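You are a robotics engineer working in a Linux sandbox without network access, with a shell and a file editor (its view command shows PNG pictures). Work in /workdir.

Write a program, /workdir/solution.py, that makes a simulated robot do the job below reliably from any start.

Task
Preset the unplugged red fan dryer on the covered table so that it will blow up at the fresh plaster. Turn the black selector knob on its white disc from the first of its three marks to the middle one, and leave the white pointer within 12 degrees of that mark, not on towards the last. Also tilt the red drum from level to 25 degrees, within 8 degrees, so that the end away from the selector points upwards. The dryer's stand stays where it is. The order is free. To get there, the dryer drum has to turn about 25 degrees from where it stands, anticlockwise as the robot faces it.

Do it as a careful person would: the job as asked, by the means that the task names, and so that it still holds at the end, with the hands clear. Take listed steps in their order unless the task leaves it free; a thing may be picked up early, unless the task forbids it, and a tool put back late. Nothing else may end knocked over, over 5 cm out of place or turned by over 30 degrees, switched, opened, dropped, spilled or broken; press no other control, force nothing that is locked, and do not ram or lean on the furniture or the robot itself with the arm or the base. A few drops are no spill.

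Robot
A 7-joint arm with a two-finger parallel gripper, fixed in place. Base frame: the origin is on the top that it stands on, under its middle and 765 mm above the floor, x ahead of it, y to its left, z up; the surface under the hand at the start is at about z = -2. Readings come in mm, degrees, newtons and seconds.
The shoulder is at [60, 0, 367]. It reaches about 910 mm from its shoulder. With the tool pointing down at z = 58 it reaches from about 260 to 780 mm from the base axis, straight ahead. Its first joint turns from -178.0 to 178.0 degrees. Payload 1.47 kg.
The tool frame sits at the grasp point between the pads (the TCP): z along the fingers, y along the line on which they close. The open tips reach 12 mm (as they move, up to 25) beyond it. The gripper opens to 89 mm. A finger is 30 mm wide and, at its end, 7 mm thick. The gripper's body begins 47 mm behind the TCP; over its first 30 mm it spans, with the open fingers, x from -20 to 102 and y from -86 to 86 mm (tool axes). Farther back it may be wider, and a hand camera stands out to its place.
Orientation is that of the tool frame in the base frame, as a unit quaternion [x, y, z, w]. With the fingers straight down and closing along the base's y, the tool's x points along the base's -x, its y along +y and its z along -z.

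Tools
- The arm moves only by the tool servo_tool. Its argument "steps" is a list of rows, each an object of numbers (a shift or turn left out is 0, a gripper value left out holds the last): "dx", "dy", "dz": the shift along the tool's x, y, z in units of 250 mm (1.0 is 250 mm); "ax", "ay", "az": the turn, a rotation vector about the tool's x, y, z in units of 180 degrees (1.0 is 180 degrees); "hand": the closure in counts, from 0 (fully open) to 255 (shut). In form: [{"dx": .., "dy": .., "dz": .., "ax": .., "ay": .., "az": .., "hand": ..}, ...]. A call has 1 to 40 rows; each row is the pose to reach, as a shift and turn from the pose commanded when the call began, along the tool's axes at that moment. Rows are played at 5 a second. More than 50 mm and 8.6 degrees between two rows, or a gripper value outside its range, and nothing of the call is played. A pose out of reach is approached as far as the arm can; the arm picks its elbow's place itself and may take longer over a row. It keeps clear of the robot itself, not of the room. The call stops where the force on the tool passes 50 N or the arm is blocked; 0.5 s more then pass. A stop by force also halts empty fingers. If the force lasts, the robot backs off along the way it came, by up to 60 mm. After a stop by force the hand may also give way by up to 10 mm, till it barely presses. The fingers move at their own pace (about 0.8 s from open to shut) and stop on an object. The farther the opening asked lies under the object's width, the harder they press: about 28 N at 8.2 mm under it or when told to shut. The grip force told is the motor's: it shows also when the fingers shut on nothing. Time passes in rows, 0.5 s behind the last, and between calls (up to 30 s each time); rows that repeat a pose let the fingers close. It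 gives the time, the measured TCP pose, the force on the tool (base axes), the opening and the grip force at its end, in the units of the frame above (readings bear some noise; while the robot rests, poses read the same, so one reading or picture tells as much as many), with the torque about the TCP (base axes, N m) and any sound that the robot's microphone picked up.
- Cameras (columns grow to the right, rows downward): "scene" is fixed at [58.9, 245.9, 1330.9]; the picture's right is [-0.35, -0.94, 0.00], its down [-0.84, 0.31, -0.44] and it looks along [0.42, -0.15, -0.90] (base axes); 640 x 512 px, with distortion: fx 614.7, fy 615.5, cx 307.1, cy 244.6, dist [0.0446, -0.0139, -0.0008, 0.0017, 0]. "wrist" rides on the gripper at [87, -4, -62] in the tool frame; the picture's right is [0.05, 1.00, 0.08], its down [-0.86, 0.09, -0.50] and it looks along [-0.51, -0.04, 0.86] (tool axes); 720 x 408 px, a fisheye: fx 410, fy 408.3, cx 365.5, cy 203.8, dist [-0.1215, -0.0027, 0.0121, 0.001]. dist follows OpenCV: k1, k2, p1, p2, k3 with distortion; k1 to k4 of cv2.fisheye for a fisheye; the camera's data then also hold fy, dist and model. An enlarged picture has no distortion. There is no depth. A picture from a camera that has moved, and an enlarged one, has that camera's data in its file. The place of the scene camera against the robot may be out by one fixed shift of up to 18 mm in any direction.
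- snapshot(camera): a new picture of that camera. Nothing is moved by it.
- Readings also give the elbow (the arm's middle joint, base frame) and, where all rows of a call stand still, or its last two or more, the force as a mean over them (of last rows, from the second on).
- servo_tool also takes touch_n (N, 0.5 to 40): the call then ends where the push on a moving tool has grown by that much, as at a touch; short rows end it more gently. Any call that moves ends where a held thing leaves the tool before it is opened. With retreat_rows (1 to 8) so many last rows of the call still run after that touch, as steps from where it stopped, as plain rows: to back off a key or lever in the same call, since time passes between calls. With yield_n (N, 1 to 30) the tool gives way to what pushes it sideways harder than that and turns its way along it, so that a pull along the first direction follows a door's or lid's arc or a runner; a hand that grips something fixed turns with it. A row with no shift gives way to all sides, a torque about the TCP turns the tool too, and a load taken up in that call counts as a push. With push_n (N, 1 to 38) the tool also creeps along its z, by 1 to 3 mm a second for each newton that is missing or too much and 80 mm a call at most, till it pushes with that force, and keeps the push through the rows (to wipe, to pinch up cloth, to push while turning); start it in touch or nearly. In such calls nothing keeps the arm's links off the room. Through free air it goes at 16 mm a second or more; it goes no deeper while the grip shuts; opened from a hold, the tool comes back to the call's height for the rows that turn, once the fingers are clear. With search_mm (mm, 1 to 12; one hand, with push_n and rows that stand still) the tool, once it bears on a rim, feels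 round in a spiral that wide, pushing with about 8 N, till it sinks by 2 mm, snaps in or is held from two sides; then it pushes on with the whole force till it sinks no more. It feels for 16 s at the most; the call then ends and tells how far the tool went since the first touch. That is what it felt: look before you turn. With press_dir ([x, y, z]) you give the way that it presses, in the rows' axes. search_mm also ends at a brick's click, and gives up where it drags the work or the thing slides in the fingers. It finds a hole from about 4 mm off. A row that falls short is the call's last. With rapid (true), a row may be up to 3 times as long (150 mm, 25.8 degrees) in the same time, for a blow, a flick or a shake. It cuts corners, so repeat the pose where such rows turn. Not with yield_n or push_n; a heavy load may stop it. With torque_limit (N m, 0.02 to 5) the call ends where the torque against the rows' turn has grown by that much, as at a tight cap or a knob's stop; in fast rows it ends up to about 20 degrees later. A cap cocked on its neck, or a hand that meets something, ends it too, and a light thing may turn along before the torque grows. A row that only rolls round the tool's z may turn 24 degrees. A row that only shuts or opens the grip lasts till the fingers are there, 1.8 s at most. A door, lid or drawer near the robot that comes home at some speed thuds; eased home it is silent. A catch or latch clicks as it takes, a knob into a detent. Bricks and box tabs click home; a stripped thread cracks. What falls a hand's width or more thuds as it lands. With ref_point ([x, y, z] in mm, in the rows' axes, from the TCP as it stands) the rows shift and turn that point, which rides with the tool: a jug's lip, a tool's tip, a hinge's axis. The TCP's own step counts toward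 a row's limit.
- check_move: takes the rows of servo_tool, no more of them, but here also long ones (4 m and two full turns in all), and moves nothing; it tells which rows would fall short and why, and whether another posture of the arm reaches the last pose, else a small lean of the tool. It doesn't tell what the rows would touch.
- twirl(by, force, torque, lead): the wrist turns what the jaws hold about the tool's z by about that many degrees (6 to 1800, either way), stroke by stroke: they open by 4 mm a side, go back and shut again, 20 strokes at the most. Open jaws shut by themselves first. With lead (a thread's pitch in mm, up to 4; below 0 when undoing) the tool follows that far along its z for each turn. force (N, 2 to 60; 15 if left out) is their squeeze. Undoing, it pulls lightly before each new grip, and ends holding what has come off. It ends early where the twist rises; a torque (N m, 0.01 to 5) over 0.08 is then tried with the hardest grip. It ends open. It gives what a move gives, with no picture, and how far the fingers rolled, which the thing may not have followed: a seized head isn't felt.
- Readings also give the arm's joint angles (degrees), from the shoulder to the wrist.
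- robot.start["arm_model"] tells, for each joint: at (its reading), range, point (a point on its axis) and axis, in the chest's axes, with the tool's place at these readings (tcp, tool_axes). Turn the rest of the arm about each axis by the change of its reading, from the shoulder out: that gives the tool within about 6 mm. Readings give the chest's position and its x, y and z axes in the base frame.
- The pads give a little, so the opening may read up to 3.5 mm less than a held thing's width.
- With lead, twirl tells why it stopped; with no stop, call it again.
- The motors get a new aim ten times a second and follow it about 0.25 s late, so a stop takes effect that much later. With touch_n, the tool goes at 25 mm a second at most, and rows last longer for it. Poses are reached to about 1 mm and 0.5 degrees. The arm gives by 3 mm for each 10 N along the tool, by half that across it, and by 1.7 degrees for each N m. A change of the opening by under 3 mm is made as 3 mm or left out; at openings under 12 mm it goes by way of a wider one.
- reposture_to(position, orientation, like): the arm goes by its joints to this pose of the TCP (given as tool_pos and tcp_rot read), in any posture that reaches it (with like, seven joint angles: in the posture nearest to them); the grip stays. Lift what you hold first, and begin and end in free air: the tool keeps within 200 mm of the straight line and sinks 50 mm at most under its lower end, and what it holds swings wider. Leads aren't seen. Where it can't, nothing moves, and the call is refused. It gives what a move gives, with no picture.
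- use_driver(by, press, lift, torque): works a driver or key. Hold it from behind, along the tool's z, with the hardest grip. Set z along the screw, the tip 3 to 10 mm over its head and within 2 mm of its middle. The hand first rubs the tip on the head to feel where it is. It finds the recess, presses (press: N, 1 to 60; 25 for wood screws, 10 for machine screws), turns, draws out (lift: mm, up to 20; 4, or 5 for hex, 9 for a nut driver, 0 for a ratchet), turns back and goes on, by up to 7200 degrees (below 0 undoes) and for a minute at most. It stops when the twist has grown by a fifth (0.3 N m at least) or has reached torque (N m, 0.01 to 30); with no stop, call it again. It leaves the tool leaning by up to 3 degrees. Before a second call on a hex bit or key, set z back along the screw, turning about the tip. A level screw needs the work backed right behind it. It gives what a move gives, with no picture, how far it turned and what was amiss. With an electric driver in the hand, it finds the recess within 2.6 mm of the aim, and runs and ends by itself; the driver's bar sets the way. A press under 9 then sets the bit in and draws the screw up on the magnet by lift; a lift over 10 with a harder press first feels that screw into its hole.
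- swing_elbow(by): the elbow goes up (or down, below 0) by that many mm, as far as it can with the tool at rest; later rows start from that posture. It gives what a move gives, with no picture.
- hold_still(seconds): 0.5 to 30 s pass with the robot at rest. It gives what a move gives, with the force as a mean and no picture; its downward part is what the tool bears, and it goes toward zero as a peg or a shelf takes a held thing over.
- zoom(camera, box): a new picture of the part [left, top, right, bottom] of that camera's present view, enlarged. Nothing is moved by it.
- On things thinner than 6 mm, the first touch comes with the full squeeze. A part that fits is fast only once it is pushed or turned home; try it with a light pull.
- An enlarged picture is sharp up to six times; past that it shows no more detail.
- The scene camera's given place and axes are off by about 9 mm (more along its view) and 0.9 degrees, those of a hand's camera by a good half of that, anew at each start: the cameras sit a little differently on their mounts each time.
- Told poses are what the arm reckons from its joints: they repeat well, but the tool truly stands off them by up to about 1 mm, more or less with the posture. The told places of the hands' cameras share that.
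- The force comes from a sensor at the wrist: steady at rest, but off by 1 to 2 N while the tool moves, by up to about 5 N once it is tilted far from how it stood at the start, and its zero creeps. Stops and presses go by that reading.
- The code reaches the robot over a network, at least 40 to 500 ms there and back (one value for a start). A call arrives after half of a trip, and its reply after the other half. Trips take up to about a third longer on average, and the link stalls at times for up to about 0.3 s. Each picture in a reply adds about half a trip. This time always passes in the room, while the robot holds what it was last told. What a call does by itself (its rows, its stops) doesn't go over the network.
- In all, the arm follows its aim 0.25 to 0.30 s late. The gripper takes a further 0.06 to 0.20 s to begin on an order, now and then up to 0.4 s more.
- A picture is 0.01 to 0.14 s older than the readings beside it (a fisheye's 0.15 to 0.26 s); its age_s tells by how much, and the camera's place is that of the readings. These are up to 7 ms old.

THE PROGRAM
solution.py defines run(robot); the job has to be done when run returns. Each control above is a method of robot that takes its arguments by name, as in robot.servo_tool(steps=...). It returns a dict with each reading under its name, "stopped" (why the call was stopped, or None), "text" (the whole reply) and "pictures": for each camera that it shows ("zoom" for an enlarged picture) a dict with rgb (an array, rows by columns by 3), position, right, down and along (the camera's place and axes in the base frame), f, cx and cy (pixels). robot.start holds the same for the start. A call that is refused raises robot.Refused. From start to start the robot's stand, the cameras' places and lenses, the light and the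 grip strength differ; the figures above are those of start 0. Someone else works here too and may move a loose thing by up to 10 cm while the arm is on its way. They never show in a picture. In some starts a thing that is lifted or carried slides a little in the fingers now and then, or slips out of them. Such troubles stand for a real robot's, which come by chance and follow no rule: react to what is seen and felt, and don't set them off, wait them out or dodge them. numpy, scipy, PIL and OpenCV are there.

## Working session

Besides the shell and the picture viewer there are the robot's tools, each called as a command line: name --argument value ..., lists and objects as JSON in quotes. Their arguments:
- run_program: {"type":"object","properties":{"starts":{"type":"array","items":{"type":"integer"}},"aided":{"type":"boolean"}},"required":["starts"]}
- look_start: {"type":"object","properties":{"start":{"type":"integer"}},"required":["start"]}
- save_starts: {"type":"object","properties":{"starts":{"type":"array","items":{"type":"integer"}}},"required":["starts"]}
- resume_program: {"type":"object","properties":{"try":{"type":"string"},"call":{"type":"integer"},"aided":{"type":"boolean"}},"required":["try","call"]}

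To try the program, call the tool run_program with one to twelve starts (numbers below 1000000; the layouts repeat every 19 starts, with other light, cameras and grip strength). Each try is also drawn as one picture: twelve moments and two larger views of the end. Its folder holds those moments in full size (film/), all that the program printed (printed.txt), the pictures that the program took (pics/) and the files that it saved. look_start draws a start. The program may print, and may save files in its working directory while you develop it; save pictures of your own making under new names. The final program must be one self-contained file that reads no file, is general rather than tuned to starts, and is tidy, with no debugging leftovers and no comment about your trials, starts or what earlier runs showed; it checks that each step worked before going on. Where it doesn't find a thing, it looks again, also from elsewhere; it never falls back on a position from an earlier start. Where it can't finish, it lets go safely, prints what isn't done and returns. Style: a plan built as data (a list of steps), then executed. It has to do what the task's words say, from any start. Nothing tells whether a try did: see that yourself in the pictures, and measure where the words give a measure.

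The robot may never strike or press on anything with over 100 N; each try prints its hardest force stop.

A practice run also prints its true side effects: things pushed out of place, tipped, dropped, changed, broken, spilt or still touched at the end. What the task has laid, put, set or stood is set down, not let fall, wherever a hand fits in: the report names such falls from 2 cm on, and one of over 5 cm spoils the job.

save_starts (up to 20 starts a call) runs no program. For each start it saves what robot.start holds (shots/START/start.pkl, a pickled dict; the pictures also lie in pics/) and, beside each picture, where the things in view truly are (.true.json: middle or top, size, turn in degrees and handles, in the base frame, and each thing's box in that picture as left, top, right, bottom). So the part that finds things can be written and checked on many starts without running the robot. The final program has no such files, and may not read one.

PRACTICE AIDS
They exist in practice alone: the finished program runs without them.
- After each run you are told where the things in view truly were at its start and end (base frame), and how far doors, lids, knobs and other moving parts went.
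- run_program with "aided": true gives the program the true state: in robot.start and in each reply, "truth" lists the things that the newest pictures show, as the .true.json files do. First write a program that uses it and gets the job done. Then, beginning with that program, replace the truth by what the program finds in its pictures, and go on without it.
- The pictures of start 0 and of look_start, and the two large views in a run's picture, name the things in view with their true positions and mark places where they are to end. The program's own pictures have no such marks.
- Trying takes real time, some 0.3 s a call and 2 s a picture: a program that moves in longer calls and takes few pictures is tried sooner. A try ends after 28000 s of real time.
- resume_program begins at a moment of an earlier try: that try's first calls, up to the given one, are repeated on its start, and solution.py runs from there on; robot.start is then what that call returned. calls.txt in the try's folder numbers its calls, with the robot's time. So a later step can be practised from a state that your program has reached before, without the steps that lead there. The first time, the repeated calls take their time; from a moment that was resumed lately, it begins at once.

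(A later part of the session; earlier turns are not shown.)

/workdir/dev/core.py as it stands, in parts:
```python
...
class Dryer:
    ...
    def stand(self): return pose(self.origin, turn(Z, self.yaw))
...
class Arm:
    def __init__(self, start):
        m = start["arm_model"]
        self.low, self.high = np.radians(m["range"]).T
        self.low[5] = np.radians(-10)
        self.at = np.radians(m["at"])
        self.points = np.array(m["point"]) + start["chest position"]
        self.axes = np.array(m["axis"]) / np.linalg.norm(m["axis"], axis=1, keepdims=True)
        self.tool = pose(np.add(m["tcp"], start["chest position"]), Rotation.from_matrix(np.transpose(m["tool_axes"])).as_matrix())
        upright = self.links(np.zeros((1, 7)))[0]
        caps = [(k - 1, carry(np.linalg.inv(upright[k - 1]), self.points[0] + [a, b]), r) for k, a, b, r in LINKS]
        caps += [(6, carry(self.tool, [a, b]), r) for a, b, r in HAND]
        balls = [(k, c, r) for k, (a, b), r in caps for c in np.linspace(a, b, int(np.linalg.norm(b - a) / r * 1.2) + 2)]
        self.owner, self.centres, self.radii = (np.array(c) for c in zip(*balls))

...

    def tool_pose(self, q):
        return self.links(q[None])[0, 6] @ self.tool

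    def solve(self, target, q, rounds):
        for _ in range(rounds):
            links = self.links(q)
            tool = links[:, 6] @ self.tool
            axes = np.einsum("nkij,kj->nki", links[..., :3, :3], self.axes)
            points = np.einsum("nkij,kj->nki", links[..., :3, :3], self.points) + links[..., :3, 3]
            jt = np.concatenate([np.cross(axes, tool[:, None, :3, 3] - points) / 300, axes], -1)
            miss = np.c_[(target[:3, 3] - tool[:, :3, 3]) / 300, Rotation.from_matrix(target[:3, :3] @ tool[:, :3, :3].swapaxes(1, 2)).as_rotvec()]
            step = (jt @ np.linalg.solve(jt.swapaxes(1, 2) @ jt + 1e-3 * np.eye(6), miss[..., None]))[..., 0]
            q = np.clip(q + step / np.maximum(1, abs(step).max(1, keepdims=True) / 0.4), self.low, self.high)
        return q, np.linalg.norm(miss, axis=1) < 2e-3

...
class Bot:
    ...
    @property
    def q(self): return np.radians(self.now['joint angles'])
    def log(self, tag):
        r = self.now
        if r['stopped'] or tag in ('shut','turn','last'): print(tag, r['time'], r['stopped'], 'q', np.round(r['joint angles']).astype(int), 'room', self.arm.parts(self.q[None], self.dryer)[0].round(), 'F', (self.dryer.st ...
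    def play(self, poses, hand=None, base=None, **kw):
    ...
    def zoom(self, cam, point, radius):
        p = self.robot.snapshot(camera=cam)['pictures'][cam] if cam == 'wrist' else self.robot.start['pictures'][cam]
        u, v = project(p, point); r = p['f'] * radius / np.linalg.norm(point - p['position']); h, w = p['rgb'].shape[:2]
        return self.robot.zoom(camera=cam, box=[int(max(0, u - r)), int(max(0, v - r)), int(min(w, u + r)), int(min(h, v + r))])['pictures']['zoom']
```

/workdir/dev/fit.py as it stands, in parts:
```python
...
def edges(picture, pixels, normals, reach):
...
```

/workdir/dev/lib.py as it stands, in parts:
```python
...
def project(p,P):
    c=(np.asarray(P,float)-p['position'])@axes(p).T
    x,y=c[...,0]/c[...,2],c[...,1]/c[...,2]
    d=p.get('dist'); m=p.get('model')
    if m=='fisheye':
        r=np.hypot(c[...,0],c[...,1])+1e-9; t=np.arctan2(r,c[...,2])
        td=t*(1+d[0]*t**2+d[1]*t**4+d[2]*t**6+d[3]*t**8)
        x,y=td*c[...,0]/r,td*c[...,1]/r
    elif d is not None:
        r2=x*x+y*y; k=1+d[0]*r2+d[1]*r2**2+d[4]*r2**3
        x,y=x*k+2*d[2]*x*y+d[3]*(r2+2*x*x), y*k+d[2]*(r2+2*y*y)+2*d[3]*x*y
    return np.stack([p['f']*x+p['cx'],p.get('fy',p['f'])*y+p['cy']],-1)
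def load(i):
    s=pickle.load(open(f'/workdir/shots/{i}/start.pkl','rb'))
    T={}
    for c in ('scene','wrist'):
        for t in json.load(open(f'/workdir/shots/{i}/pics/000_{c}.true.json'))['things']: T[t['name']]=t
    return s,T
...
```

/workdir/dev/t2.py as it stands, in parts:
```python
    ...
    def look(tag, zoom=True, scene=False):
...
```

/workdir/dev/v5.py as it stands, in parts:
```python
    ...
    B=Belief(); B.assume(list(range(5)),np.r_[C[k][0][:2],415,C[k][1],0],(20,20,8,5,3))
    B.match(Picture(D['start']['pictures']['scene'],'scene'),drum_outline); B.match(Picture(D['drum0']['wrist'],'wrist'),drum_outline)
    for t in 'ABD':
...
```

View /workdir/dev/a.png

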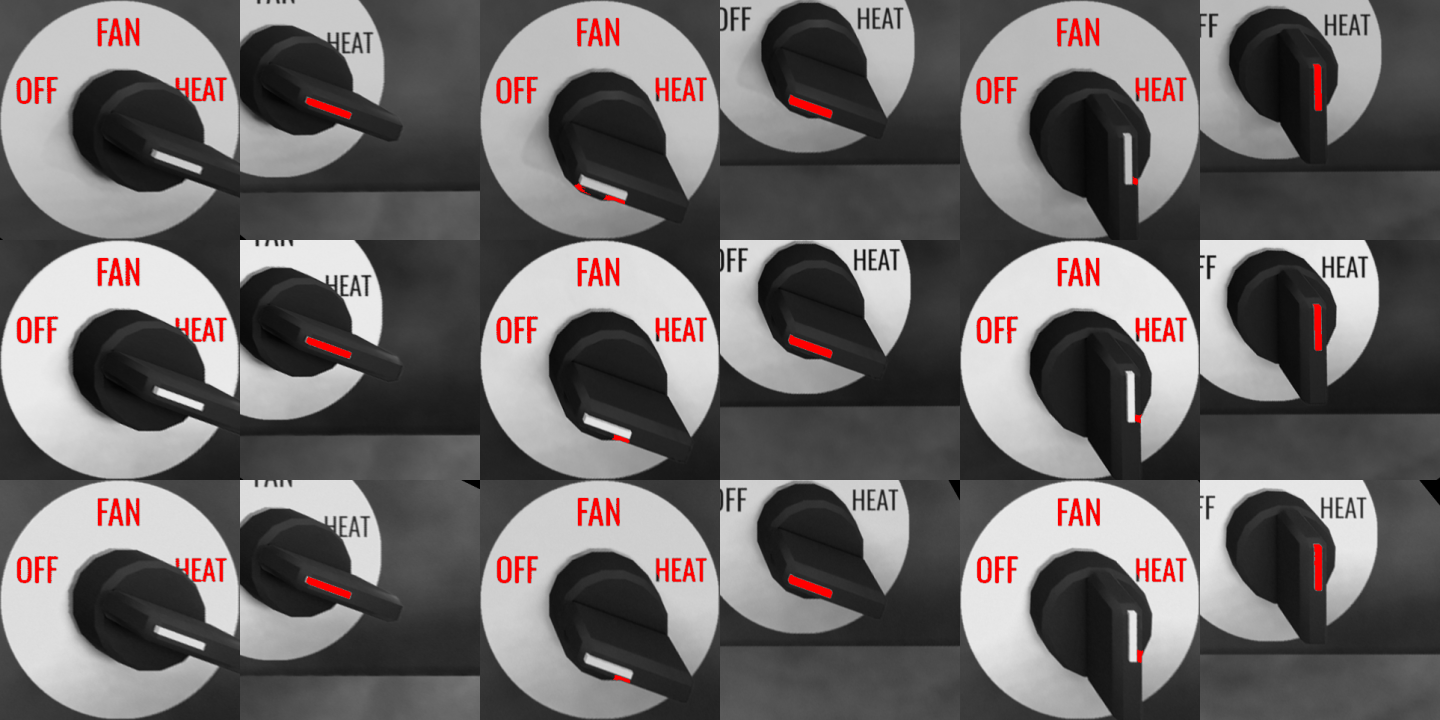

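```bash
cd /workdir; cat > solution.py <<'E'
"""Presets a fan dryer: the selector on its middle mark, the drum tilted up by 25 degrees.

Lengths are in mm and angles in degrees, but for joint angles (radians). Poses are 4 x 4 matrices.
The stand's frame lies in the middle of the drum: x along the tilt axis, y towards the selector, z up.
"""
from collections import namedtuple

import cv2
import numpy as np
from scipy import ndimage
from scipy.linalg import block_diag
from scipy.spatial.transform import Rotation

X, Y, Z = np.eye(3)

# The goal. A step counts as done within half of what the task allows.
TILT_GOAL, TILT_SLACK, POINTER_SLACK = 25.0, 4.0, 6.0

# The dryer's shape, in the stand's frame.
PIVOT_HEIGHT = 415.0
DRUM_RADIUS, DRUM_HALF_LENGTH = 159.5, 140.5
HANDLE, HANDLE_WIDTH = np.array([0.0, 0.0, 200.0]), 16.0
BOX, BOX_HALF = np.array([0.0, 110.0, -346.0]), np.array([180.0, 50.0, 50.0])
DISC, DISC_RADIUS = np.array([-90.0, 110.0, -295.0]), 39.9
RIDGE_HEIGHT, RIDGE_WIDTH = 27.0, 9.0

# The robot's shape as capsules (end, end, radius). The links are measured from the shoulder with all
# joints at zero and listed by the joint that carries them; the hand is in the tool frame.
LINKS = [
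    [((0, 0, 0), (0, 90, 0), 48)],
    [((0, 95, 0), (0, 85, 115), 42), ((0, 85, 115), (0, 0, 115), 46), ((0, 0, 115), (0, 0, 220), 48)],
    [((0, 0, 220), (52, 0, 293), 46), ((52, 0, 293), (52, -80, 293), 45)],
    [((52, -82, 293), (-25, -75, 370), 40), ((-25, -75, 370), (-25, 0, 370), 44), ((-25, 0, 370), (-25, 0, 500), 45)],
    [((-25, -10, 495), (-25, -66, 570), 30), ((-25, -66, 570), (-25, -62, 635), 30)],
    [((-25, -55, 635), (-25, 0, 635), 42), ((-25, 0, 635), (-101, 0, 630), 42), ((-101, 0, 630), (-101, 0, 730), 42)],
]
HAND = [
    ((0, 0, -150), (0, 0, -120), 38), ((0, -30, -110), (0, 30, -110), 28), ((0, -35, -68), (0, 35, -68), 22),
    ((35, 0, -125), (90, 0, -70), 8), ((90, 0, -61), (93, 0, -68), 15), ((-45, -15, -115), (-45, 15, -115), 20),
    ((0, -33, 5), (0, -58, -50), 17), ((0, 33, 5), (0, 58, -50), 17),
]
FINGER_CORNER, HAND_CAMERA = np.array([15.0, 0.0, 25.0]), np.array([90.0, 0.0, -62.0])
OPEN, SHUT = 100, 255

# How far a camera may stand from its told pose (shift, turn): as mounted, and from picture to picture.
MOUNT_DOUBT = {"scene": (15, 15, 13, 0.7, 0.7, 0.6), "wrist": (3.5, 3.5, 6, 0.35, 0.35, 0.3)}
PICTURE_DOUBT = (0.6, 0.6, 0.6, 0.06, 0.06, 0.06)

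# Places for the hand's camera (azimuth, elevation, distance); the later ones of a list are spares.
DRUM_VIEWS = [(200, 40, 490), (180, 40, 480), (215, 35, 500)]
TILTED_DRUM_VIEWS = [(150, 35, 500), (180, 40, 480), (200, 40, 490)]
DISC_FRONT_VIEWS = [(150, 40, 420), (165, 35, 380)]
DISC_SIDE_VIEWS = [(120, 45, 380), (135, 42, 400)]


class Trouble(Exception):
    """Something didn't go as it should."""


class Lost(Trouble):
    """The dryer isn't where it was taken to be."""


# ---------------------------------------------------------------- geometry

def norm(vectors, **options):
    return np.linalg.norm(vectors, axis=-1, **options)


def turn(axis, degrees):
    return Rotation.from_rotvec(np.radians(degrees) * np.asarray(axis, float)).as_matrix()


def pose(position=(0, 0, 0), rotation=np.eye(3)):
    matrix = np.eye(4)
    matrix[:3, :3], matrix[:3, 3] = rotation, position
    return matrix


def swing(point, axis, degrees):
    """A turn about an axis through a point."""
    rotation = turn(axis, degrees)
    return pose(point - rotation @ point, rotation)


def carry(frame, points):
    return np.asarray(points, float) @ frame[:3, :3].T + frame[:3, 3]


def within(frame, points):
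    """The points' x, y and z in that frame."""
    return np.moveaxis(carry(np.linalg.inv(frame), points), -1, 0)


def gap(a, b):
    """The shift and the rotation vector from pose a to pose b, in a's axes."""
    step = np.linalg.inv(a) @ b
    return step[:3, 3], Rotation.from_matrix(step[:3, :3]).as_rotvec(degrees=True)


def span(a, b, step):
    """Values from a to b, both included, no farther apart than step."""
    return np.linspace(a, b, int(np.max(np.abs(b - a)) / step) + 2)


def line(a, b):
    shift, spin = gap(a, b)
    count = int(max(norm(shift) / 8, norm(spin) / 6)) + 1
    return [a @ pose(shift * k / count, turn(spin, k / count)) for k in range(1, count + 1)]


def outside(*excess):
    """The distance to a box or cylinder, from how far a point lies beyond each of its faces."""
    excess = np.stack(excess, -1)
    return norm(np.maximum(excess, 0)) + np.minimum(excess.max(-1), 0)


def azimuth_of(x, y):
    return (np.degrees(np.arctan2(y, x)) + 90) % 360 - 90


def leaning(azimuth, lean):
    """A tool that points down, with its wrist leaning towards the azimuth and its camera on that side."""
    return turn(Z, azimuth) @ turn(Y, lean) @ turn(X, 180)


class Dryer:
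    """The dryer at one place, heading and tilt."""

    def __init__(self, x, y, z, heading, tilt):
        self.tilt = tilt
        self.stand = pose((x, y, z), turn(Z, heading))
        self.drum = self.drum_at(tilt)

    def drum_at(self, tilt):
        return self.stand @ pose(rotation=turn(-X, tilt))

    def distance(self, points):
        """How far points are from the dryer, the table and the edge of the space that the job needs."""
        x, y, z = within(self.stand, points)
        posts = outside(np.hypot(abs(x) - 186, y) - 12, z - 20)
        box = outside(*(abs(value - middle) - half for value, middle, half in zip((x, y, z), BOX, BOX_HALF)))
        surroundings = np.minimum(z + 395, 850 - np.hypot(x, y))
        x, y, z = within(self.drum, points)
        drum = outside(np.hypot(x, z) - DRUM_RADIUS, abs(y) - DRUM_HALF_LENGTH)
        handle = outside(abs(x) - 65, abs(y) - 9, abs(z - 180) - 30)
        return np.min([posts, box, surroundings, drum, handle], 0)

    def view(self, point, azimuth, elevation, distance):
        """The tool pose from which the hand's camera looks at a point of the stand."""
        rotation = leaning(azimuth, 62 - elevation)
        eye = point + turn(Z, azimuth) @ turn(Y, -elevation) @ X * distance
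        return self.stand @ pose(eye - rotation @ HAND_CAMERA, rotation)

    def knob_grip(self, azimuth, back=0.0):
        """The hand reaches in under the drum and takes the knob's ridge just above its round base."""
        rotation = leaning(azimuth, 50)
        corner = DISC + turn(Z, azimuth) @ (6 + 0.87 * back, 0, 15 + 0.5 * back)
        return self.stand @ pose(corner - rotation @ FINGER_CORNER, rotation)

    def handle_grip(self, tilt, back=0.0):
        return self.drum_at(tilt) @ pose(HANDLE, leaning(180, 35)) @ pose(-(4 + back) * Z)


# ---------------------------------------------------------------- postures and routes

class Arm:
    """The arm's kinematics and its shape as balls. Joint angles q come as one row for each posture."""

    def __init__(self, start, rng):
        model, chest = start["arm_model"], np.array(start["chest position"])
        self.rng = rng
        self.self_margin = 20.0
        self.at = np.radians(model["at"])
        self.low, self.high = np.radians(model["range"]).T
        # The wrist is never flipped, and neither it nor the elbow folds back on the arm.
        self.low[5], self.high[5], self.high[3] = np.radians([-10, 155, 172])
        self.points = model["point"] + chest
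        self.axes = model["axis"] / norm(model["axis"], keepdims=True)
        self.tool = pose(model["tcp"] + chest, Rotation.from_matrix(np.transpose(model["tool_axes"])).as_matrix())
        frames = [np.linalg.inv(link) @ pose(self.points[0]) for link in self.links(np.zeros((1, 7)))[0, :6]]
        balls = [(joint, centre, radius)
                 for joint, (frame, capsules) in enumerate(zip(frames + [self.tool], LINKS + [HAND]))
                 for a, b, radius in capsules
                 for centre in carry(frame, span(np.array(a), np.array(b), 0.7 * radius))]
        self.owners, self.centres, self.radii = map(np.array, zip(*balls))

    def links(self, q):
        frame, frames = np.eye(4), []
        for point, axis, angles in zip(self.points, self.axes, (q - self.at).T):
            step = np.tile(np.eye(4), (len(q), 1, 1))
            step[:, :3, :3] = Rotation.from_rotvec(np.outer(angles, axis)).as_matrix()
            step[:, :3, 3] = point - step[:, :3, :3] @ point
            frame = frame @ step
            frames.append(frame)
        return np.stack(frames, 1)

    def balls(self, q):
        links = self.links(q)[:, self.owners]
        return np.einsum("nkij,kj->nki", links[..., :3, :3], self.centres) + links[..., :3, 3]

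    def solve(self, target, q, rounds):
        """The postures nearest to q that bring the tool to the target, and which of them get there."""
        for _ in range(rounds):
            links = self.links(q)
            tool = links[:, 6] @ self.tool
            axes = np.einsum("nkij,kj->nki", links[..., :3, :3], self.axes)
            points = np.einsum("nkij,kj->nki", links[..., :3, :3], self.points) + links[..., :3, 3]
            slope = np.concatenate([np.cross(axes, tool[:, None, :3, 3] - points) / 300, axes], -1)
            spin = Rotation.from_matrix(target[:3, :3] @ tool[:, :3, :3].swapaxes(1, 2)).as_rotvec()
            miss = np.c_[(target[:3, 3] - tool[:, :3, 3]) / 300, spin]
            step = (slope @ np.linalg.solve(slope.swapaxes(1, 2) @ slope + 1e-3 * np.eye(6), miss[..., None]))[..., 0]
            q = np.clip(q + step / np.maximum(1, abs(step).max(1, keepdims=True) / 0.4), self.low, self.high)
        return q, norm(miss) < 2e-3

    def room(self, q, dryer):
        """The room left: from the arm to the dryer, to the robot itself, to the joints' ends; from hand to dryer."""
        balls, hand = self.balls(q), self.owners == 6
        x, y, z = np.moveaxis(balls, -1, 0)
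        mast = np.minimum(outside(np.hypot(x + 105, y - 170) - 25, z - 880), norm(balls - (-65, 170, 836)) - 70)
        column = np.where(self.owners >= 4, outside(np.hypot(x - 60, y) - 60, z - 410), np.inf)
        own = np.minimum(mast, column) - self.radii - self.self_margin
        ends = 2.5 * np.degrees(np.minimum(q - self.low, self.high - q))
        work = dryer.distance(balls) - self.radii
        return np.stack([part.min(1) for part in (work[:, ~hand], own, ends, work[:, hand])], 1)

    def room_along(self, path, q, dryer):
        """The least room that the arm, without the hand, has while the tool follows a path from q."""
        least = np.full((len(q), 3), np.inf)
        for target in path:
            q, there = self.solve(target, q, 8)
            least = np.where(there[:, None], np.minimum(least, self.room(q, dryer)[:, :3]), -1000)
        return least

    def posture_for(self, path, now, dryer):
        """A posture at the path's first pose that has room all along it and isn't far from the present one."""
        seeds = np.vstack([now, self.rng.uniform(self.low, self.high, (400, 7))])
        for _ in range(3):
            q, there = self.solve(path[0], seeds, 40)
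            if not there.any():
                raise Trouble("the place is out of reach")
            q = q[there]
            best = q[np.argsort(np.exp((52 - self.room_along(path, q, dryer)) / 12).sum(1) + norm(q - now))[:10]]
            seeds = np.vstack([best, np.repeat(best, 15, 0) + self.rng.normal(0, 0.15, (15 * len(best), 7))])
        return best[0]

    def route(self, start, goal, dryer, margin):
        """Postures from start to goal with free lines between them: two random trees, joined and cut short."""
        ends = np.array([start, goal])
        room_at_ends = self.room(ends, dryer)

        def free(a, b):
            q = span(a, b, 0.04)
            near_ends = (room_at_ends - 4 + 25 * norm(q[:, None] - ends, keepdims=True)).min(1)
            return (self.room(q, dryer) >= np.minimum(near_ends, (margin, 40, 30, margin))).all()

        def shortened(way):
            if len(way) <= 2:
                return way
            skip = next(k for k in range(len(way) - 1, 0, -1) if k == 1 or free(way[0], way[k]))
            return way[:1] + shortened(way[skip:])

        if free(start, goal):
            return [start, goal]
        trees = [[[start]], [[goal]]]
        for k in range(6000):
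            growing, other = trees[k % 2], trees[1 - k % 2]
            aim = start + self.rng.uniform() * (goal - start) + self.rng.normal(0, min(0.15 + k / 2000, 1), 7)
            branch = min(growing, key=lambda b: norm(b[-1] - aim))
            tip = branch[-1] + (aim - branch[-1]) / max(1, norm(aim - branch[-1]) / 0.5)
            if free(branch[-1], tip):
                growing.append(branch + [tip])
                partner = min(other, key=lambda b: norm(b[-1] - tip))
                if free(tip, partner[-1]):
                    way = growing[-1] + partner[::-1]
                    return shortened(way[::-1] if k % 2 else way)
        raise Trouble("there is no free way for the arm")


# ---------------------------------------------------------------- seeing

class Picture:
    """A picture with its camera, and the robot's balls that may stand in its view."""

    def __init__(self, data, camera, balls, radii):
        self.camera = camera
        self.position = np.array(data["position"], float)
        self.axes = np.array([data["right"], data["down"], data["along"]], float)
        self.error = np.zeros(6)
        self.focal = np.array([data["f"], data.get("fy", data["f"])], float)
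        self.centre = np.array([data["cx"], data["cy"]], float)
        self.fisheye = data.get("model") == "fisheye"
        self.dist = np.array(data.get("dist", np.zeros(5)), float)
        self.size = np.array(data["rgb"].shape[1::-1])
        apart = norm(balls - self.position) > radii + 30
        self.to_balls, self.radii = balls[apart] - self.position, radii[apart]
        rgb = cv2.GaussianBlur(data["rgb"].astype(np.float32), (0, 0), 0.8)
        self.whiteness, self.brightness = rgb.min(-1), rgb.max(-1)
        self.chroma = rgb[..., 0] - rgb[..., 1:].max(-1)
        self.redness = self.chroma / (rgb[..., 0] + 30)

    def project(self, points, error):
        """Where points fall in the picture, if the camera is shifted and turned by that error."""
        x, y, z = np.moveaxis((points - self.position) @ self.axes.T @ turn(error[3:], 1) - error[:3], -1, 0)
        k = self.dist
        if self.fisheye:
            off = np.hypot(x, y) + 1e-9
            angle = np.minimum(np.arctan2(off, z), 1.5)
            scale = angle * np.polyval([*k[::-1], 1], angle**2) / off
            u, v = x * scale, y * scale
        else:
            x, y = np.clip(np.array([x, y]) / np.maximum(z, 1), -1.5, 1.5)
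            square = x * x + y * y
            scale = np.polyval([k[4], k[1], k[0], 1], square)
            u = x * scale + 2 * k[2] * x * y + k[3] * (square + 2 * x * x)
            v = y * scale + 2 * k[3] * x * y + k[2] * (square + 2 * y * y)
        return np.stack([u, v], -1) * self.focal + self.centre

    def rays(self, pixels):
        lens = cv2.fisheye if self.fisheye else cv2
        flat = lens.undistortPoints(((pixels - self.centre) / self.focal)[:, None], np.eye(3), self.dist)[:, 0]
        return np.c_[flat, np.ones(len(flat))] @ self.axes

    def holds(self, pixels):
        return ((pixels >= 0) & (pixels <= self.size - 1)).all(-1)

    def meets_robot(self, rays):
        distances = norm(self.to_balls)
        grazing = np.sqrt(distances**2 - (self.radii + 0.02 * distances) ** 2)
        return (rays / norm(rays, keepdims=True) @ self.to_balls.T > grazing).any(1)

    def red_edges(self, pixels, normals, reach):
        """How far along each normal red ends most sharply, and whether it ends there at all."""
        steps = np.arange(-int(reach.max()) - 5, int(reach.max()) + 5.1, 0.5)
        probes = pixels[:, None] + steps[:, None] * normals[:, None]
        before, at, after = np.s_[..., :-16], np.s_[..., 8:-8], np.s_[..., 16:]
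        redness, held = sample(self.redness, probes), self.holds(probes)
        fall = -ndimage.gaussian_filter1d(sample(self.chroma, probes), 2, order=1)[at]
        fall *= ((fall == ndimage.maximum_filter1d(fall, 9)) & (abs(steps[at]) <= reach[:, None])
                 & held[before] & held[after] & (redness[before] > np.maximum(0.22, redness[after] + 0.12)))
        return steps[at][fall.argmax(1)], fall.max(1) > 1


def sample(image, pixels):
    return cv2.remap(image, pixels.astype(np.float32), None, cv2.INTER_LINEAR)


def red_parts(eye, rays):
    """How red the dryer should look along rays in the stand's frame: mantle and box fully, the grilles a little."""
    a = rays[:, 0] ** 2 + rays[:, 2] ** 2
    b = rays[:, 0] * eye[0] + rays[:, 2] * eye[2]
    square = b * b - a * (eye[0] ** 2 + eye[2] ** 2 - DRUM_RADIUS**2)
    enters, leaves = (eye[1] + rays[:, 1] * (sign * np.sqrt(abs(square)) - b) / a for sign in (-1, 1))
    tube = (square > 0) & (b < 0)
    middle, half = (BOX - eye) / rays, BOX_HALF / abs(rays)
    return np.select([tube & (abs(enters) < DRUM_HALF_LENGTH), tube & (leaves * np.sign(enters) < DRUM_HALF_LENGTH),
                      np.maximum(middle - half, 0).max(1) < (middle + half).min(1)], [1, 0.3, 1])


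def search_dryer(pictures, rng):
    """The x, y and heading, anywhere in the arm's reach, that best explain the red in the pictures."""
    votes = []
    for picture in pictures:
        columns, rows = np.mgrid[5:picture.size[0]:10, 5:picture.size[1]:10].reshape(2, -1)
        rays = picture.rays(np.c_[columns, rows])
        vote = np.select([picture.redness[rows, columns] > 0.27, picture.meets_robot(rays)], [1, 0], -1)
        votes.append((picture.position, rays, vote * np.where(picture.brightness[rows, columns] > 75, 1, 0.25)))

    def score(x, y, heading):
        axes = turn(Z, heading)
        return sum(vote @ red_parts((eye - (x, y, PIVOT_HEIGHT)) @ axes, rays @ axes) for eye, rays, vote in votes)

    guesses = np.array([(x, y, np.degrees(np.arctan2(y, x)) + aside)
                        for x in range(-100, 801, 60) for y in range(-780, 781, 60) if 300 < np.hypot(x, y) < 800
                        for aside in range(-60, 61, 30)])
    for spread in (1, 0.6, 0.35, 0.2, 0.1, 0):
        best = guesses[np.argsort([-score(*guess) for guess in guesses])[:8]]
        guesses = np.vstack([best, np.repeat(best, 20, 0) + rng.normal(0, spread, (160, 3)) * (35, 35, 15)])
    return best[0]


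def drum_outline(dryer, eye):
    """The edge of the mantle as seen from the eye. Like the disc's, it runs with the red on the same side."""
    x, _, z = within(dryer.drum, eye)
    side, end = np.linspace(-1, 1, 40, endpoint=False), np.ones(40)
    angles = np.arctan2(z, x) + np.arccos(min(1, DRUM_RADIUS / np.hypot(x, z))) * np.r_[side, end, -side, -end]
    along = DRUM_HALF_LENGTH * np.r_[-end, side, end, -side]
    return "drum", np.c_[DRUM_RADIUS * np.cos(angles), along, DRUM_RADIUS * np.sin(angles)]


def disc_outline(dryer, eye):
    angles = np.radians(np.arange(0, 360, 4))
    return "stand", DISC + DISC_RADIUS * (np.outer(np.cos(angles), X) + np.outer(np.sin(angles), Y))


class Belief:
    """What the pictures have told, as mean and covariance: the dryer's five numbers, then each camera's error."""

    ERROR = {"scene": np.s_[5:11], "wrist": np.s_[11:17]}

    def __init__(self, x, y, heading, tilt, rng):
        self.rng = rng
        self.mean = np.r_[x, y, PIVOT_HEIGHT, heading, tilt, np.zeros(12)]
        self.cov = np.diag(np.r_[20, 20, 8, 5, 5, MOUNT_DOUBT["scene"], MOUNT_DOUBT["wrist"]] ** 2)

    @property
    def dryer(self):
        return Dryer(*self.mean[:5])

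    @property
    def doubt(self):
        return np.sqrt(np.diag(self.cov)[:3].max())

    def expect_tilt(self, tilt):
        self.cov[4, :] = self.cov[:, 4] = 0
        self.mean[4], self.cov[4, 4] = tilt, 6**2

    def learn(self, picture, outline):
        """Fits an outline to a picture and keeps what that tells; False if the picture doesn't show it."""
        starts = [np.zeros(23), *self.rng.normal(0, 1.2, (7, 23))]
        share, state, cov = max((self.fit(picture, outline, start) for start in starts), key=lambda fit: fit[0])
        if share < 0.5:
            return False
        self.mean, self.cov = state[:17], cov[:17, :17]
        picture.error = state[self.ERROR[picture.camera]] + state[17:]
        return True

    def fit(self, picture, outline, pull):
        """Draws the outline on to the picture's edges. The pull is the change of the state, in units of its doubt."""
        prior = np.r_[self.mean, np.zeros(6)]
        root = block_diag(np.linalg.cholesky(self.cov), np.diag(PICTURE_DOUBT))

        def place(state, part, points):
            return carry(getattr(Dryer(*state[:5]), part), points)

        def draw(state, shape):
            return picture.project(place(state, *shape), state[self.ERROR[picture.camera]] + state[17:])

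        for width in (4, 2.5, 1.2, 0.4, 0.1, 0, 0):
            state = prior + root @ pull
            shape = outline(Dryer(*state[:5]), picture.position)
            pixels = draw(state, shape)
            normals = (np.roll(pixels, -1, 0) - np.roll(pixels, 1, 0))[:, ::-1] * (1, -1)
            normals /= norm(normals, keepdims=True) + 1e-9
            slope = np.transpose([((draw(state + way / 100, shape) - pixels) * normals).sum(1) * 100 for way in root.T])
            reach = np.minimum(width * norm(slope), 250) + 4
            offsets, found = picture.red_edges(pixels, normals, reach)
            step = np.zeros(len(state))
            for scale in np.geomspace(reach / 2, 0.5 + reach / 8, 10):
                weights = found / (2 * scale * (1 + ((offsets - slope @ step) / scale) ** 2)) ** 2
                certainty = np.eye(len(state)) + slope.T * weights @ slope
                step = np.linalg.solve(certainty, slope.T @ (weights * offsets) - pull)
            pull = pull + step
        agreeing = found & (abs(offsets) < 2)
        in_view = picture.holds(pixels) & ~picture.meets_robot(place(state, *shape) - picture.position)
        share = agreeing.sum() / max(80, (agreeing | in_view).sum()) if norm(pull) < 6 else 0
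        return share, prior + root @ pull, root @ np.linalg.inv(certainty) @ root.T


def from_above(picture, dryer, height):
    """The selector as seen from straight above, true at that height over the disc: x, y and whiteness."""
    x, y = np.mgrid[-40:40.1:0.25, -40:40.1:0.25]
    points = carry(dryer.stand, DISC + np.dstack([x, y, np.full(x.shape, height)]))
    return x, y, sample(picture.whiteness, picture.project(points, picture.error))


def thin_parts(image, kind, size):
    return cv2.morphologyEx(image, kind, cv2.getStructuringElement(cv2.MORPH_ELLIPSE, (size, size)))


def read_middle_mark(picture, dryer):
    """The azimuth of the middle one of the three printed marks, or None."""
    x, y, image = from_above(picture, dryer, 0)
    ring = abs(np.hypot(x, y) - 30) < 8.5
    ink = ring & (thin_parts(image, cv2.MORPH_BLACKHAT, 11) > 0.3 * np.percentile(image[ring], 75))
    angles, marks = azimuth_of(x[ink], y[ink]), []
    for _ in range(3):
        near = abs(angles[:, None] - np.arange(-90, 270)) < 22
        word = near[:, near.sum(0).argmax()]
        if word.sum() < 200:
            return None
        marks.append(angles[word].mean())
        angles = angles[~word]
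    return np.median(marks) if abs(np.median(marks) - np.mean(marks)) < 5 else None


def read_pointer(picture, dryer):
    """The azimuth of the white strip on the knob's ridge, or None."""
    x, y, image = from_above(picture, dryer, RIDGE_HEIGHT)
    white = thin_parts(image, cv2.MORPH_TOPHAT, 21) * (np.hypot(x, y) < 20)
    labels, count = ndimage.label(white > 0.5 * white.max())
    for label in range(1, count + 1):
        points = np.c_[x[labels == label], y[labels == label]]
        if len(points) > 200:
            middle = points.mean(0)
            _, (length, width), (along, across) = np.linalg.svd(points - middle, full_matrices=False)
            if length > 3 * width and abs(middle @ along) > 6 and abs(middle @ across) < 3:
                return azimuth_of(*along * np.sign(middle @ along))
    return None


# ---------------------------------------------------------------- acting

class Job:
    """The robot at work on the dryer."""

    def __init__(self, robot):
        self.robot, self.now = robot, robot.start
        self.rng = np.random.default_rng(0)
        self.arm = Arm(robot.start, self.rng)
        self.belief = self.mark = self.pointer = None

    @property
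    def dryer(self):
        return self.belief.dryer

    @property
    def tool(self):
        return pose(self.now["tool_pos"], Rotation.from_quat(self.now["tcp_rot"]).as_matrix())

    @property
    def joints(self):
        return np.radians(self.now["joint angles"])

    def note(self, reply):
        self.now = reply
        if reply["stopped"]:
            raise Trouble(f"the move was stopped ({reply['stopped']})")

    def glide(self, poses, touch=8):
        """Takes the tool slowly through the poses, stopping at a push of that many newtons."""
        for first in range(0, len(poses), 40):
            gaps = [gap(self.tool, target) for target in poses[first:first + 40]]
            rows = [dict(zip(("dx", "dy", "dz", "ax", "ay", "az"), np.r_[shift / 250, spin / 180].tolist()))
                    for shift, spin in gaps]
            self.note(self.robot.servo_tool(steps=rows, touch_n=touch))

    def set_fingers(self, closure):
        self.note(self.robot.servo_tool(steps=[{"hand": closure}] * 4))

    def check_grip(self, width):
        if abs(self.now["gripper_width"] - width) > 3.5:
            raise Trouble(f"the fingers are {self.now['gripper_width']} mm apart instead of {width} mm")

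    def hop(self, posture):
        """One short move by the joints; False if it is refused or the arm ends in another posture."""
        tool = self.arm.links(posture[None])[0, 6] @ self.arm.tool
        try:
            self.note(self.robot.reposture_to(position=tool[:3, 3].tolist(), like=np.degrees(posture).tolist(),
                                              orientation=Rotation.from_matrix(tool[:3, :3]).as_quat().tolist()))
        except self.robot.Refused:
            self.arm.self_margin += 6
            return False
        planned, reached = self.arm.balls(np.array([posture, self.joints]))
        return norm(planned - reached).max() < 40

    def travel(self, path):
        """Goes round the dryer to the path's first pose, in a posture that has room for the rest of it."""
        for _ in range(6):
            goal = self.arm.posture_for(path, self.joints, self.dryer)
            if self.arm.room(goal[None], self.dryer)[0, [0, 3]].min() < 20:
                break
            way = self.arm.route(self.joints, goal, self.dryer, margin=45 + 2 * self.belief.doubt)
            hops = [posture for a, b in zip(way, way[1:]) for posture in span(a, b, 0.5)[1:]]
            if all(map(self.hop, hops)) and self.arm.room_along(path, self.joints[None], self.dryer)[0, 0] > 3:
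                return
        raise Trouble("the arm has no room there")

    def picture(self, camera, data=None):
        data = data or self.robot.snapshot(camera=camera)["pictures"][camera]
        return Picture(data, camera, self.arm.balls(self.joints[None])[0], self.arm.radii)

    def hand_picture(self):
        self.note(self.robot.hold_still(seconds=0.5))
        return self.picture("wrist")

    def look_at_drum(self):
        return self.belief.learn(self.hand_picture(), drum_outline)

    def look_at_disc(self):
        """An enlarged picture in which the disc has been found, or None."""
        wide, disc = self.hand_picture(), carry(self.dryer.stand, DISC)
        middle = wide.project(disc, self.belief.mean[Belief.ERROR["wrist"]])
        if not wide.holds(middle):
            return None
        half = wide.focal * (DISC_RADIUS + 15 + 3 * self.belief.doubt) / norm(disc - wide.position)
        box = np.clip([middle - half, middle + half], 0, wide.size).astype(int).ravel().tolist()
        close = self.picture("wrist", self.robot.zoom(camera="wrist", box=box)["pictures"]["zoom"])
        return close if self.belief.learn(close, disc_outline) else None

    def look_at_selector(self):
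        picture = self.look_at_disc()
        readings = picture and (read_middle_mark(picture, self.dryer), read_pointer(picture, self.dryer))
        if not readings or None in readings:
            return False
        self.mark, self.pointer = readings
        return True

    def inspect(self, point, views, look):
        """Looks at a point of the stand from one view after another, until a look succeeds."""
        for view in views:
            self.travel([self.dryer.view(point, *view)])
            if look():
                return
            if not self.belief.learn(self.picture("scene"), drum_outline) and not self.look_at_drum():
                break
        raise Lost("the pictures don't show the dryer as expected")

    def search(self):
        """Finds the dryer roughly, wherever it stands, in fresh pictures of both cameras."""
        pictures = [self.picture("scene"), self.hand_picture()]
        belief = Belief(*search_dryer(pictures, self.rng), self.dryer.tilt if self.belief else 0, self.rng)
        if not any([belief.learn(picture, drum_outline) for picture in pictures]):
            return False
        self.belief = Belief(*belief.mean[[0, 1, 3, 4]], self.rng)
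        return True

    def change_lookout(self, side):
        """Takes the hand higher and a little aside, so that both cameras see something else."""
        if self.belief:
            self.travel([self.dryer.view(np.zeros(3), *DRUM_VIEWS[side > 0])])
        else:
            aside = pose(40 * Z) @ swing(self.arm.points[0], Z, 15 * side) @ self.tool
            self.glide(line(self.tool, aside @ pose(rotation=turn(Z, 30 * side))))

    def raise_hand(self):
        self.glide(line(self.tool, pose((-20, 0, 70)) @ self.tool))
        self.set_fingers(OPEN)

    def hand_is_high(self):
        return self.tool[2, 3] > PIVOT_HEIGHT + HANDLE[2] + 35

    def survey(self):
        sides = [1, -2, 3]
        while not self.search():
            if not sides:
                raise Trouble("the dryer is nowhere to be seen")
            self.change_lookout(sides.pop(0))
        self.inspect(np.zeros(3), DRUM_VIEWS, self.look_at_drum)
        if self.pointer is None or abs(self.pointer - self.mark) > POINTER_SLACK:
            self.inspect(DISC, DISC_FRONT_VIEWS, self.look_at_disc)
            self.inspect(DISC, DISC_SIDE_VIEWS, self.look_at_selector)

    def place_is_known(self):
        return self.belief.doubt < 7

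    def turn_knob(self):
        """The hand comes and goes on the robot's side of the knob, and swings round it with open fingers."""
        entry, leave = np.clip([self.pointer, self.mark], 135, 160)
        stroke = span(self.pointer, self.mark, 3)
        self.travel([self.dryer.knob_grip(entry, 50), *map(self.dryer.knob_grip, [entry, *stroke[::3], self.mark])])
        if not self.look_at_disc():
            raise Lost("the selector isn't in front of the hand")
        grip = self.dryer.knob_grip
        try:
            self.glide(line(self.tool, grip(entry)) + [grip(a) for a in span(entry, self.pointer, 4)], touch=6)
            self.set_fingers(SHUT)
            self.check_grip(RIDGE_WIDTH)
            self.glide([grip(azimuth) for azimuth in stroke], touch=30)
        finally:
            self.set_fingers(OPEN)
            at = azimuth_of(*(self.dryer.stand[:3, :3].T @ -self.tool[:3, 2])[:2])
            leave = max(leave, at)
            arc = [swing(carry(self.dryer.stand, DISC), Z, angle) @ self.tool for angle in span(0, leave - at, 4)]
            self.glide(arc + line(arc[-1], grip(leave, 50)))

    def pointer_is_on_mark(self):
        self.inspect(DISC, DISC_SIDE_VIEWS, self.look_at_selector)
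        print(f"The pointer is {abs(self.pointer - self.mark):.1f} degrees from the middle mark.")
        return abs(self.pointer - self.mark) <= POINTER_SLACK

    def tilt_drum(self):
        grip = self.dryer.handle_grip
        self.travel([grip(self.dryer.tilt, 80), *map(grip, span(self.dryer.tilt, TILT_GOAL, 5)), grip(TILT_GOAL, 70)])
        if not self.look_at_drum():
            raise Lost("the drum isn't in front of the hand")
        grip = self.dryer.handle_grip
        try:
            self.glide(line(self.tool, grip(self.dryer.tilt)), touch=6)
            self.set_fingers(SHUT)
            self.check_grip(HANDLE_WIDTH)
            self.glide([grip(tilt) for tilt in span(self.dryer.tilt, TILT_GOAL, 2)], touch=40)
            self.glide([grip(TILT_GOAL)] * 2, touch=40)  # makes up for the arm's give
        finally:
            self.set_fingers(OPEN)
            _, y, z = within(self.dryer.stand, self.tool[:3, 3])
            self.belief.expect_tilt(np.degrees(np.arctan2(y, z)))
            self.glide(line(self.tool, grip(self.dryer.tilt, 70)))

    def drum_is_tilted(self):
        self.inspect(np.zeros(3), TILTED_DRUM_VIEWS, self.look_at_drum)
        print(f"The drum is tilted by {self.dryer.tilt:.1f} degrees.")
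        return abs(self.dryer.tilt - TILT_GOAL) <= TILT_SLACK

    def carry_out(self, step):
        """Does a step until its check passes, a few times at most; a dryer that has moved is found anew."""
        lost = False
        for _ in range(4):
            try:
                if lost and step.action is not Job.survey:
                    self.survey()
                    lost = False
                step.action(self)
                if step.check(self):
                    return True
            except (Trouble, self.robot.Refused) as trouble:
                print(f"While trying to {step.name}: {trouble}.")
                lost = lost or isinstance(trouble, Lost)
        return False


Step = namedtuple("Step", "name action check")

# The knob comes first, since the tilted drum hangs lower over it.
PLAN = [
    Step("raise the hand over the dryer", Job.raise_hand, Job.hand_is_high),
    Step("find the dryer and read its selector", Job.survey, Job.place_is_known),
    Step("turn the knob to the middle mark", Job.turn_knob, Job.pointer_is_on_mark),
    Step("tilt the drum up", Job.tilt_drum, Job.drum_is_tilted),
]


def run(robot):
    job = Job(robot)
    for number, step in enumerate(PLAN):
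        if not job.carry_out(step):
            print("Not done:", "; ".join(rest.name for rest in PLAN[number:]))
            return
    print("Done: the selector is on its middle mark, the drum is tilted up and the hand is clear.")
E
cat > dev/o1.py <<'E'
import sys; sys.path.insert(0,'/workdir')
from solution import *
from lib import load,frame
import time
np.set_printoptions(suppress=True,precision=1,linewidth=200)
E=[]
for k in range(76):
    s,T=load(k); o,yaw,_=frame(T); rng=np.random.default_rng(0); arm=Arm(s,rng); t=time.time()
    b=arm.balls(np.radians([s['joint angles']]))[0]
    P=[Picture(s['pictures'][c],c,b,arm.radii) for c in ('scene','wrist')]
    g=search_dryer(P,rng); B=Belief(*g,0,rng); r=[B.learn(p,drum_outline) for p in P]
    e=B.mean[:5]-np.r_[o,np.degrees(yaw),0]; E.append(e)
    if not all(r) or abs(e[:3]).max()>12: print(k,r,e,g-np.r_[o[:2],np.degrees(yaw)],round(time.time()-t,1))
print(np.std(E,0),np.abs(E).max(0))
E
cd dev; timeout 550 python o1.py
```

```text
9 [True, False] [-20.8  22.7   2.2  -0.3  -0.4] [-22.4  22.8  -0. ] 2.0
28 [True, True] [12.4 -4.4 -0.4 -0.2  0.1] [ 17.  -11.1  -2.2] 2.1
32 [True, False] [  2.4 -10.9   6.4   0.4   0.8] [ -4.2 -15.2  -0.8] 2.0
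34 [True, False] [14.1  5.9  0.2 -0.   0.3] [10.9  4.  -0.7] 2.1
35 [True, True] [12.6  0.3  1.5 -0.4  0.4] [18.   7.1  1. ] 2.1
53 [True, False] [ 7.6 31.6  2.7  1.1 -0.2] [ 8.4 28.5  9.8] 2.1
72 [True, False] [19.1  7.7 -0.8 -0.3  0.5] [13.6  5.9  1.2] 2.1
[5.8 6.2 3.4 0.3 0.3] [20.8 31.6  9.3  1.1  1.6]
```

```bash
cd /workdir/dev; cat > o2.py <<'E'
import sys; sys.path.insert(0,'/workdir')
from solution import *
from lib import load,frame
import time
np.set_printoptions(suppress=True,precision=0,linewidth=250)
V=[(150,35,500),(160,45,480),(145,25,500),(170,45,470),(180,40,480)]
for k in range(19):
    s,T=load(k); o,yaw,_=frame(T); rng=np.random.default_rng(0); arm=Arm(s,rng); d=Dryer(*o,np.degrees(yaw),0)
    q=np.radians(s['joint angles']); out=[]
    for p in ([d.view(0*Z,*DRUM_VIEWS[0])],[d.view(DISC,*DISC_FRONT_VIEWS[0])],[d.view(DISC,*DISC_SIDE_VIEWS[0])],[d.knob_grip(160,50)]+[d.knob_grip(a) for a in (160,150,140,130,120,110,100,90,110,135)]+[d.knob_grip(135,50)],[d.view(DISC,*DISC_SIDE_VIEWS[0])],[d.handle_grip(0,80)]+[d.handle_grip(a) for a in span(0,25,5)]+[d.handle_grip(25,70)]):
        g=arm.posture_for(p,q,d); q=g[None]
        if len(p)>1: out+=[arm.room(q,d)[0,3].round(),arm.room_along(p,q,d)[0]]
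        for t in p: q,_=arm.solve(t,q,8)
        q=q[0]
    d=Dryer(*o,np.degrees(yaw),25); out.append('|')
    for v in V:
        t=time.time()
        try:
            g=arm.posture_for([d.view(0*Z,*v)],q,d); t=time.time(); w=arm.route(q,g,d,48); out.append('%s%.1f/%.1fs'%(arm.room(g[None],d)[0],norm(np.diff(w,axis=0)).sum(),time.time()-t))
        except Trouble as e: out.append('XX')
    print(k,*out)
E
timeout 550 python o2.py | sed 's/\.\]/]/g; s/\. / /g; s/  */ /g'
```

```text
0 48.0 [28 43 64] 43.0 [79 87 93] | [127 40 36 194]3.4/0.0s [165 62 55 165]1.0/0.0s [128 40 37 210]3.0/0.0s [198 81 67 166]0.9/0.0s [209 64 72 177]1.0/0.0s
1 48.0 [35 57 48] 43.0 [ 79 144 68] | [123 109 61 194]1.2/0.0s [127 125 57 165]1.1/0.0s [126 106 71 210]1.3/0.0s [120 144 50 166]1.0/0.0s [213 56 79 177]3.7/0.1s
2 48.0 [28 45 69] 43.0 [79 81 79] | [154 50 47 194]3.3/0.0s [208 68 68 165]1.0/0.0s [147 47 45 210]3.1/0.0s [232 89 79 166]0.8/0.0s [220 82 88 177]1.0/0.0s
3 48.0 [31 51 67] 43.0 [79 76 69] | XX XX XX [175 61 76 166]1.2/0.0s [158 87 61 177]1.8/0.0s
4 48.0 [26 40 65] 43.0 [79 84 59] | XX XX XX [183 65 61 166]3.1/0.2s [185 79 71 177]2.1/0.0s
5 48.0 [28 43 73] 43.0 [79 85 91] | [139 48 44 194]2.9/0.0s [178 65 61 165]1.0/0.0s [141 50 47 210]2.6/0.0s [209 83 72 166]0.9/0.0s [221 68 76 177]1.0/0.0s
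6 48.0 [28 55 52] 43.0 [79 95 81] | [197 71 66 194]1.2/0.0s [211 93 66 165]1.0/0.0s [179 64 65 210]1.7/0.0s [221 89 71 166]1.0/0.0s [224 84 76 177]1.3/0.0s
7 48.0 [46 69 91] 43.0 [ 79 121 84] | XX XX XX [234 91 77 166]1.4/0.0s [220 57 93 177]2.0/0.0s
8 48.0 [28 50 58] 43.0 [79 92 94] | [141 50 47 194]1.7/0.0s [182 76 61 165]1.0/0.0s [135 50 46 210]3.3/0.0s [203 88 69 166]0.9/0.0s [209 79 76 177]1.2/0.0s
9 48.0 [13 26 62] 43.0 [79 54 63] | XX XX XX [125 47 43 166]4.0/0.3s [133 39 50 177]2.7/0.1s
10 48.0 [28 67 54] 43.0 [79 68 98] | [167 79 57 194]1.2/0.0s [162 65 53 165]1.1/0.0s [179 96 68 210]1.3/0.0s [168 60 57 166]1.3/0.0s [214 56 78 177]1.7/0.0s
11 48.0 [43 54 91] 43.0 [ 79 131 75] | XX [127 113 43 165]1.2/0.0s [137 126 54 210]1.4/0.0s [132 117 69 166]1.1/0.0s [116 144 51 177]1.8/0.0s
12 48.0 [29 59 73] 43.0 [78 97 77] | [142 43 38 194]1.6/0.0s [153 62 51 165]0.9/0.0s [148 51 43 210]1.8/0.0s [124 89 61 166]1.8/0.0s [223 59 77 177]3.4/0.1s
13 48.0 [ 60 115 45] 43.0 [ 79 144 74] | [141 142 64 194]1.2/0.0s [138 127 61 165]1.2/0.0s [156 144 76 210]1.2/0.0s [132 141 56 166]1.1/0.0s [228 44 91 177]3.3/0.1s
14 48.0 [52 67 76] 43.0 [ 79 134 97] | [179 132 61 194]2.5/0.0s [172 128 55 165]2.6/0.0s [187 109 86 210]2.2/0.0s [267 79 88 166]1.5/0.0s [156 144 56 177]2.1/0.0s
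15 48.0 [28 53 56] 43.0 [79 88 75] | [134 27 26 194]1.6/0.0s [134 50 45 165]1.0/0.0s [136 36 33 210]1.8/0.0s [115 74 59 166]1.8/0.0s [175 45 60 177]3.8/0.6s
16 48.0 [28 42 82] 43.0 [79 82 86] | [153 51 48 194]2.3/0.0s [190 57 62 165]1.0/0.0s [157 55 53 210]2.2/0.0s [213 83 73 166]0.9/0.0s [234 73 81 177]1.0/0.0s
17 48.0 [34 47 82] 43.0 [ 79 108 64] | XX XX XX [192 59 80 166]0.9/0.0s [178 109 67 177]1.7/0.0s
18 48.0 [28 38 80] 43.0 [79 75 90] | [138 43 39 194]2.4/0.0s [168 57 57 165]1.5/0.0s [143 48 44 210]2.2/0.0s [203 74 70 166]0.8/0.0s [217 63 73 177]1.0/0.0s
```

```bash
cd /workdir; python - <<'E'
s=open('solution.py').read()
s=s.replace("TILTED_DRUM_VIEWS = [(150, 35, 500)","TILTED_DRUM_VIEWS = [(170, 45, 470)")
s=s.replace('''class Lost(Trouble):''','''class NoWay(Trouble):
    """The arm can't get to a place."""


class Lost(Trouble):''')
for m in ("the place is out of reach","there is no free way for the arm","the arm has no room there"):
    s=s.replace('Trouble("%s'%m,'NoWay("%s'%m)
s=s.replace('''            self.travel([self.dryer.view(point, *view)])
            if look():''','''            try:
                self.travel([self.dryer.view(point, *view)])
            except NoWay:
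                continue
            if look():''')
open('solution.py','w').write(s)
E
grep -n "while" solution.py
```

```text
232:        """The least room that the arm, without the hand, has while the tool follows a path from q."""
642:        while not self.search():
```

run_program --starts '[0,9,53]'

```text
start 0: the program ran to its end; ended at 94 s after 49 calls; force stops 0; side effects: none; picture: runs/019_start0/film.png
truly, at the start (base frame, mm): dryer dial middle [376.0, 264.0, 133.0], turned to 0.0 degrees (shut 0.0, open 140.0); dryer drum middle [467.0, 155.0, 419.0], turned to 0.0 degrees (shut 0.0, open 40.0)
truly, at the end (base frame, mm): dryer dial middle [376.0, 264.0, 133.0], turned to 69.3 degrees (shut 0.0, open 140.0); dryer drum middle [467.0, 155.0, 419.0], turned to 24.4 degrees (shut 0.0, open 40.0)
truly, parts that move: dryer dial turns from 0 (shut) to 140 (open) degrees: 0 at the start, 0 to 69.3 on the way, 69.3 at the end; dryer drum turns from 0 (shut) to 40 (open) degrees: 0 at the start, 0 to 24.4 on the way, 24.4 at the end; dryer fan turns from 0 (shut) to 360 (open) degrees: -0 at the start, -0 to -0 on the way, -0 at the end
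The pointer is 1.3 degrees from the middle mark.
The drum is tilted by 24.5 degrees.
Done: the selector is on its middle mark, the drum is tilted up and the hand is clear.

start 9: the program ran to its end; ended at 125 s after 74 calls; force stops 0; side effects: none; picture: runs/019_start9/film.png
truly, at the start (base frame, mm): dryer dial middle [312.0, 430.0, 126.0], turned to 0.0 degrees (shut 0.0, open 140.0); dryer drum middle [412.0, 328.0, 411.0], turned to 0.0 degrees (shut 0.0, open 40.0); dryer fan middle [411.0, 338.0, 411.0], turned to 0.0 degrees (shut 0.0, open 360.0)
truly, at the end (base frame, mm): dryer dial middle [312.0, 430.0, 126.0], turned to 69.4 degrees (shut 0.0, open 140.0); dryer drum middle [412.0, 328.0, 411.0], turned to 24.7 degrees (shut 0.0, open 40.0)
truly, parts that move: dryer dial turns from 0 (shut) to 140 (open) degrees: 0 at the start, 0 to 69.4 on the way, 69.4 at the end; dryer drum turns from 0 (shut) to 40 (open) degrees: 0 at the start, 0 to 24.7 on the way, 24.7 at the end; dryer fan turns from 0 (shut) to 360 (open) degrees: 0 at the start, 0 to 0 on the way, 0 at the end
The pointer is 0.9 degrees from the middle mark.
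The drum is tilted by 24.7 degrees.
Done: the selector is on its middle mark, the drum is tilted up and the hand is clear.

start 53: the program ran to its end; ended at 102 s after 57 calls; force stops 0; side effects: none; picture: runs/019_start53/film.png
truly, at the start (base frame, mm): dryer dial middle [338.0, 340.0, 128.0], turned to 0.0 degrees (shut 0.0, open 140.0); dryer drum middle [439.0, 240.0, 414.0], turned to 0.0 degrees (shut 0.0, open 40.0)
truly, at the end (base frame, mm): dryer dial middle [338.0, 340.0, 128.0], turned to 69.5 degrees (shut 0.0, open 140.0); dryer drum middle [439.0, 241.0, 414.0], turned to 24.8 degrees (shut 0.0, open 40.0)
truly, parts that move: dryer dial turns from 0 (shut) to 140 (open) degrees: 0 at the start, 0 to 69.5 on the way, 69.5 at the end; dryer drum turns from 0 (shut) to 40 (open) degrees: 0 at the start, 0 to 24.8 on the way, 24.8 at the end; dryer fan turns from 0 (shut) to 360 (open) degrees: -0 at the start, -0 to -0 on the way, -0 at the end
The pointer is 0.8 degrees from the middle mark.
The drum is tilted by 24.9 degrees.
Done: the selector is on its middle mark, the drum is tilted up and the hand is clear.
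```

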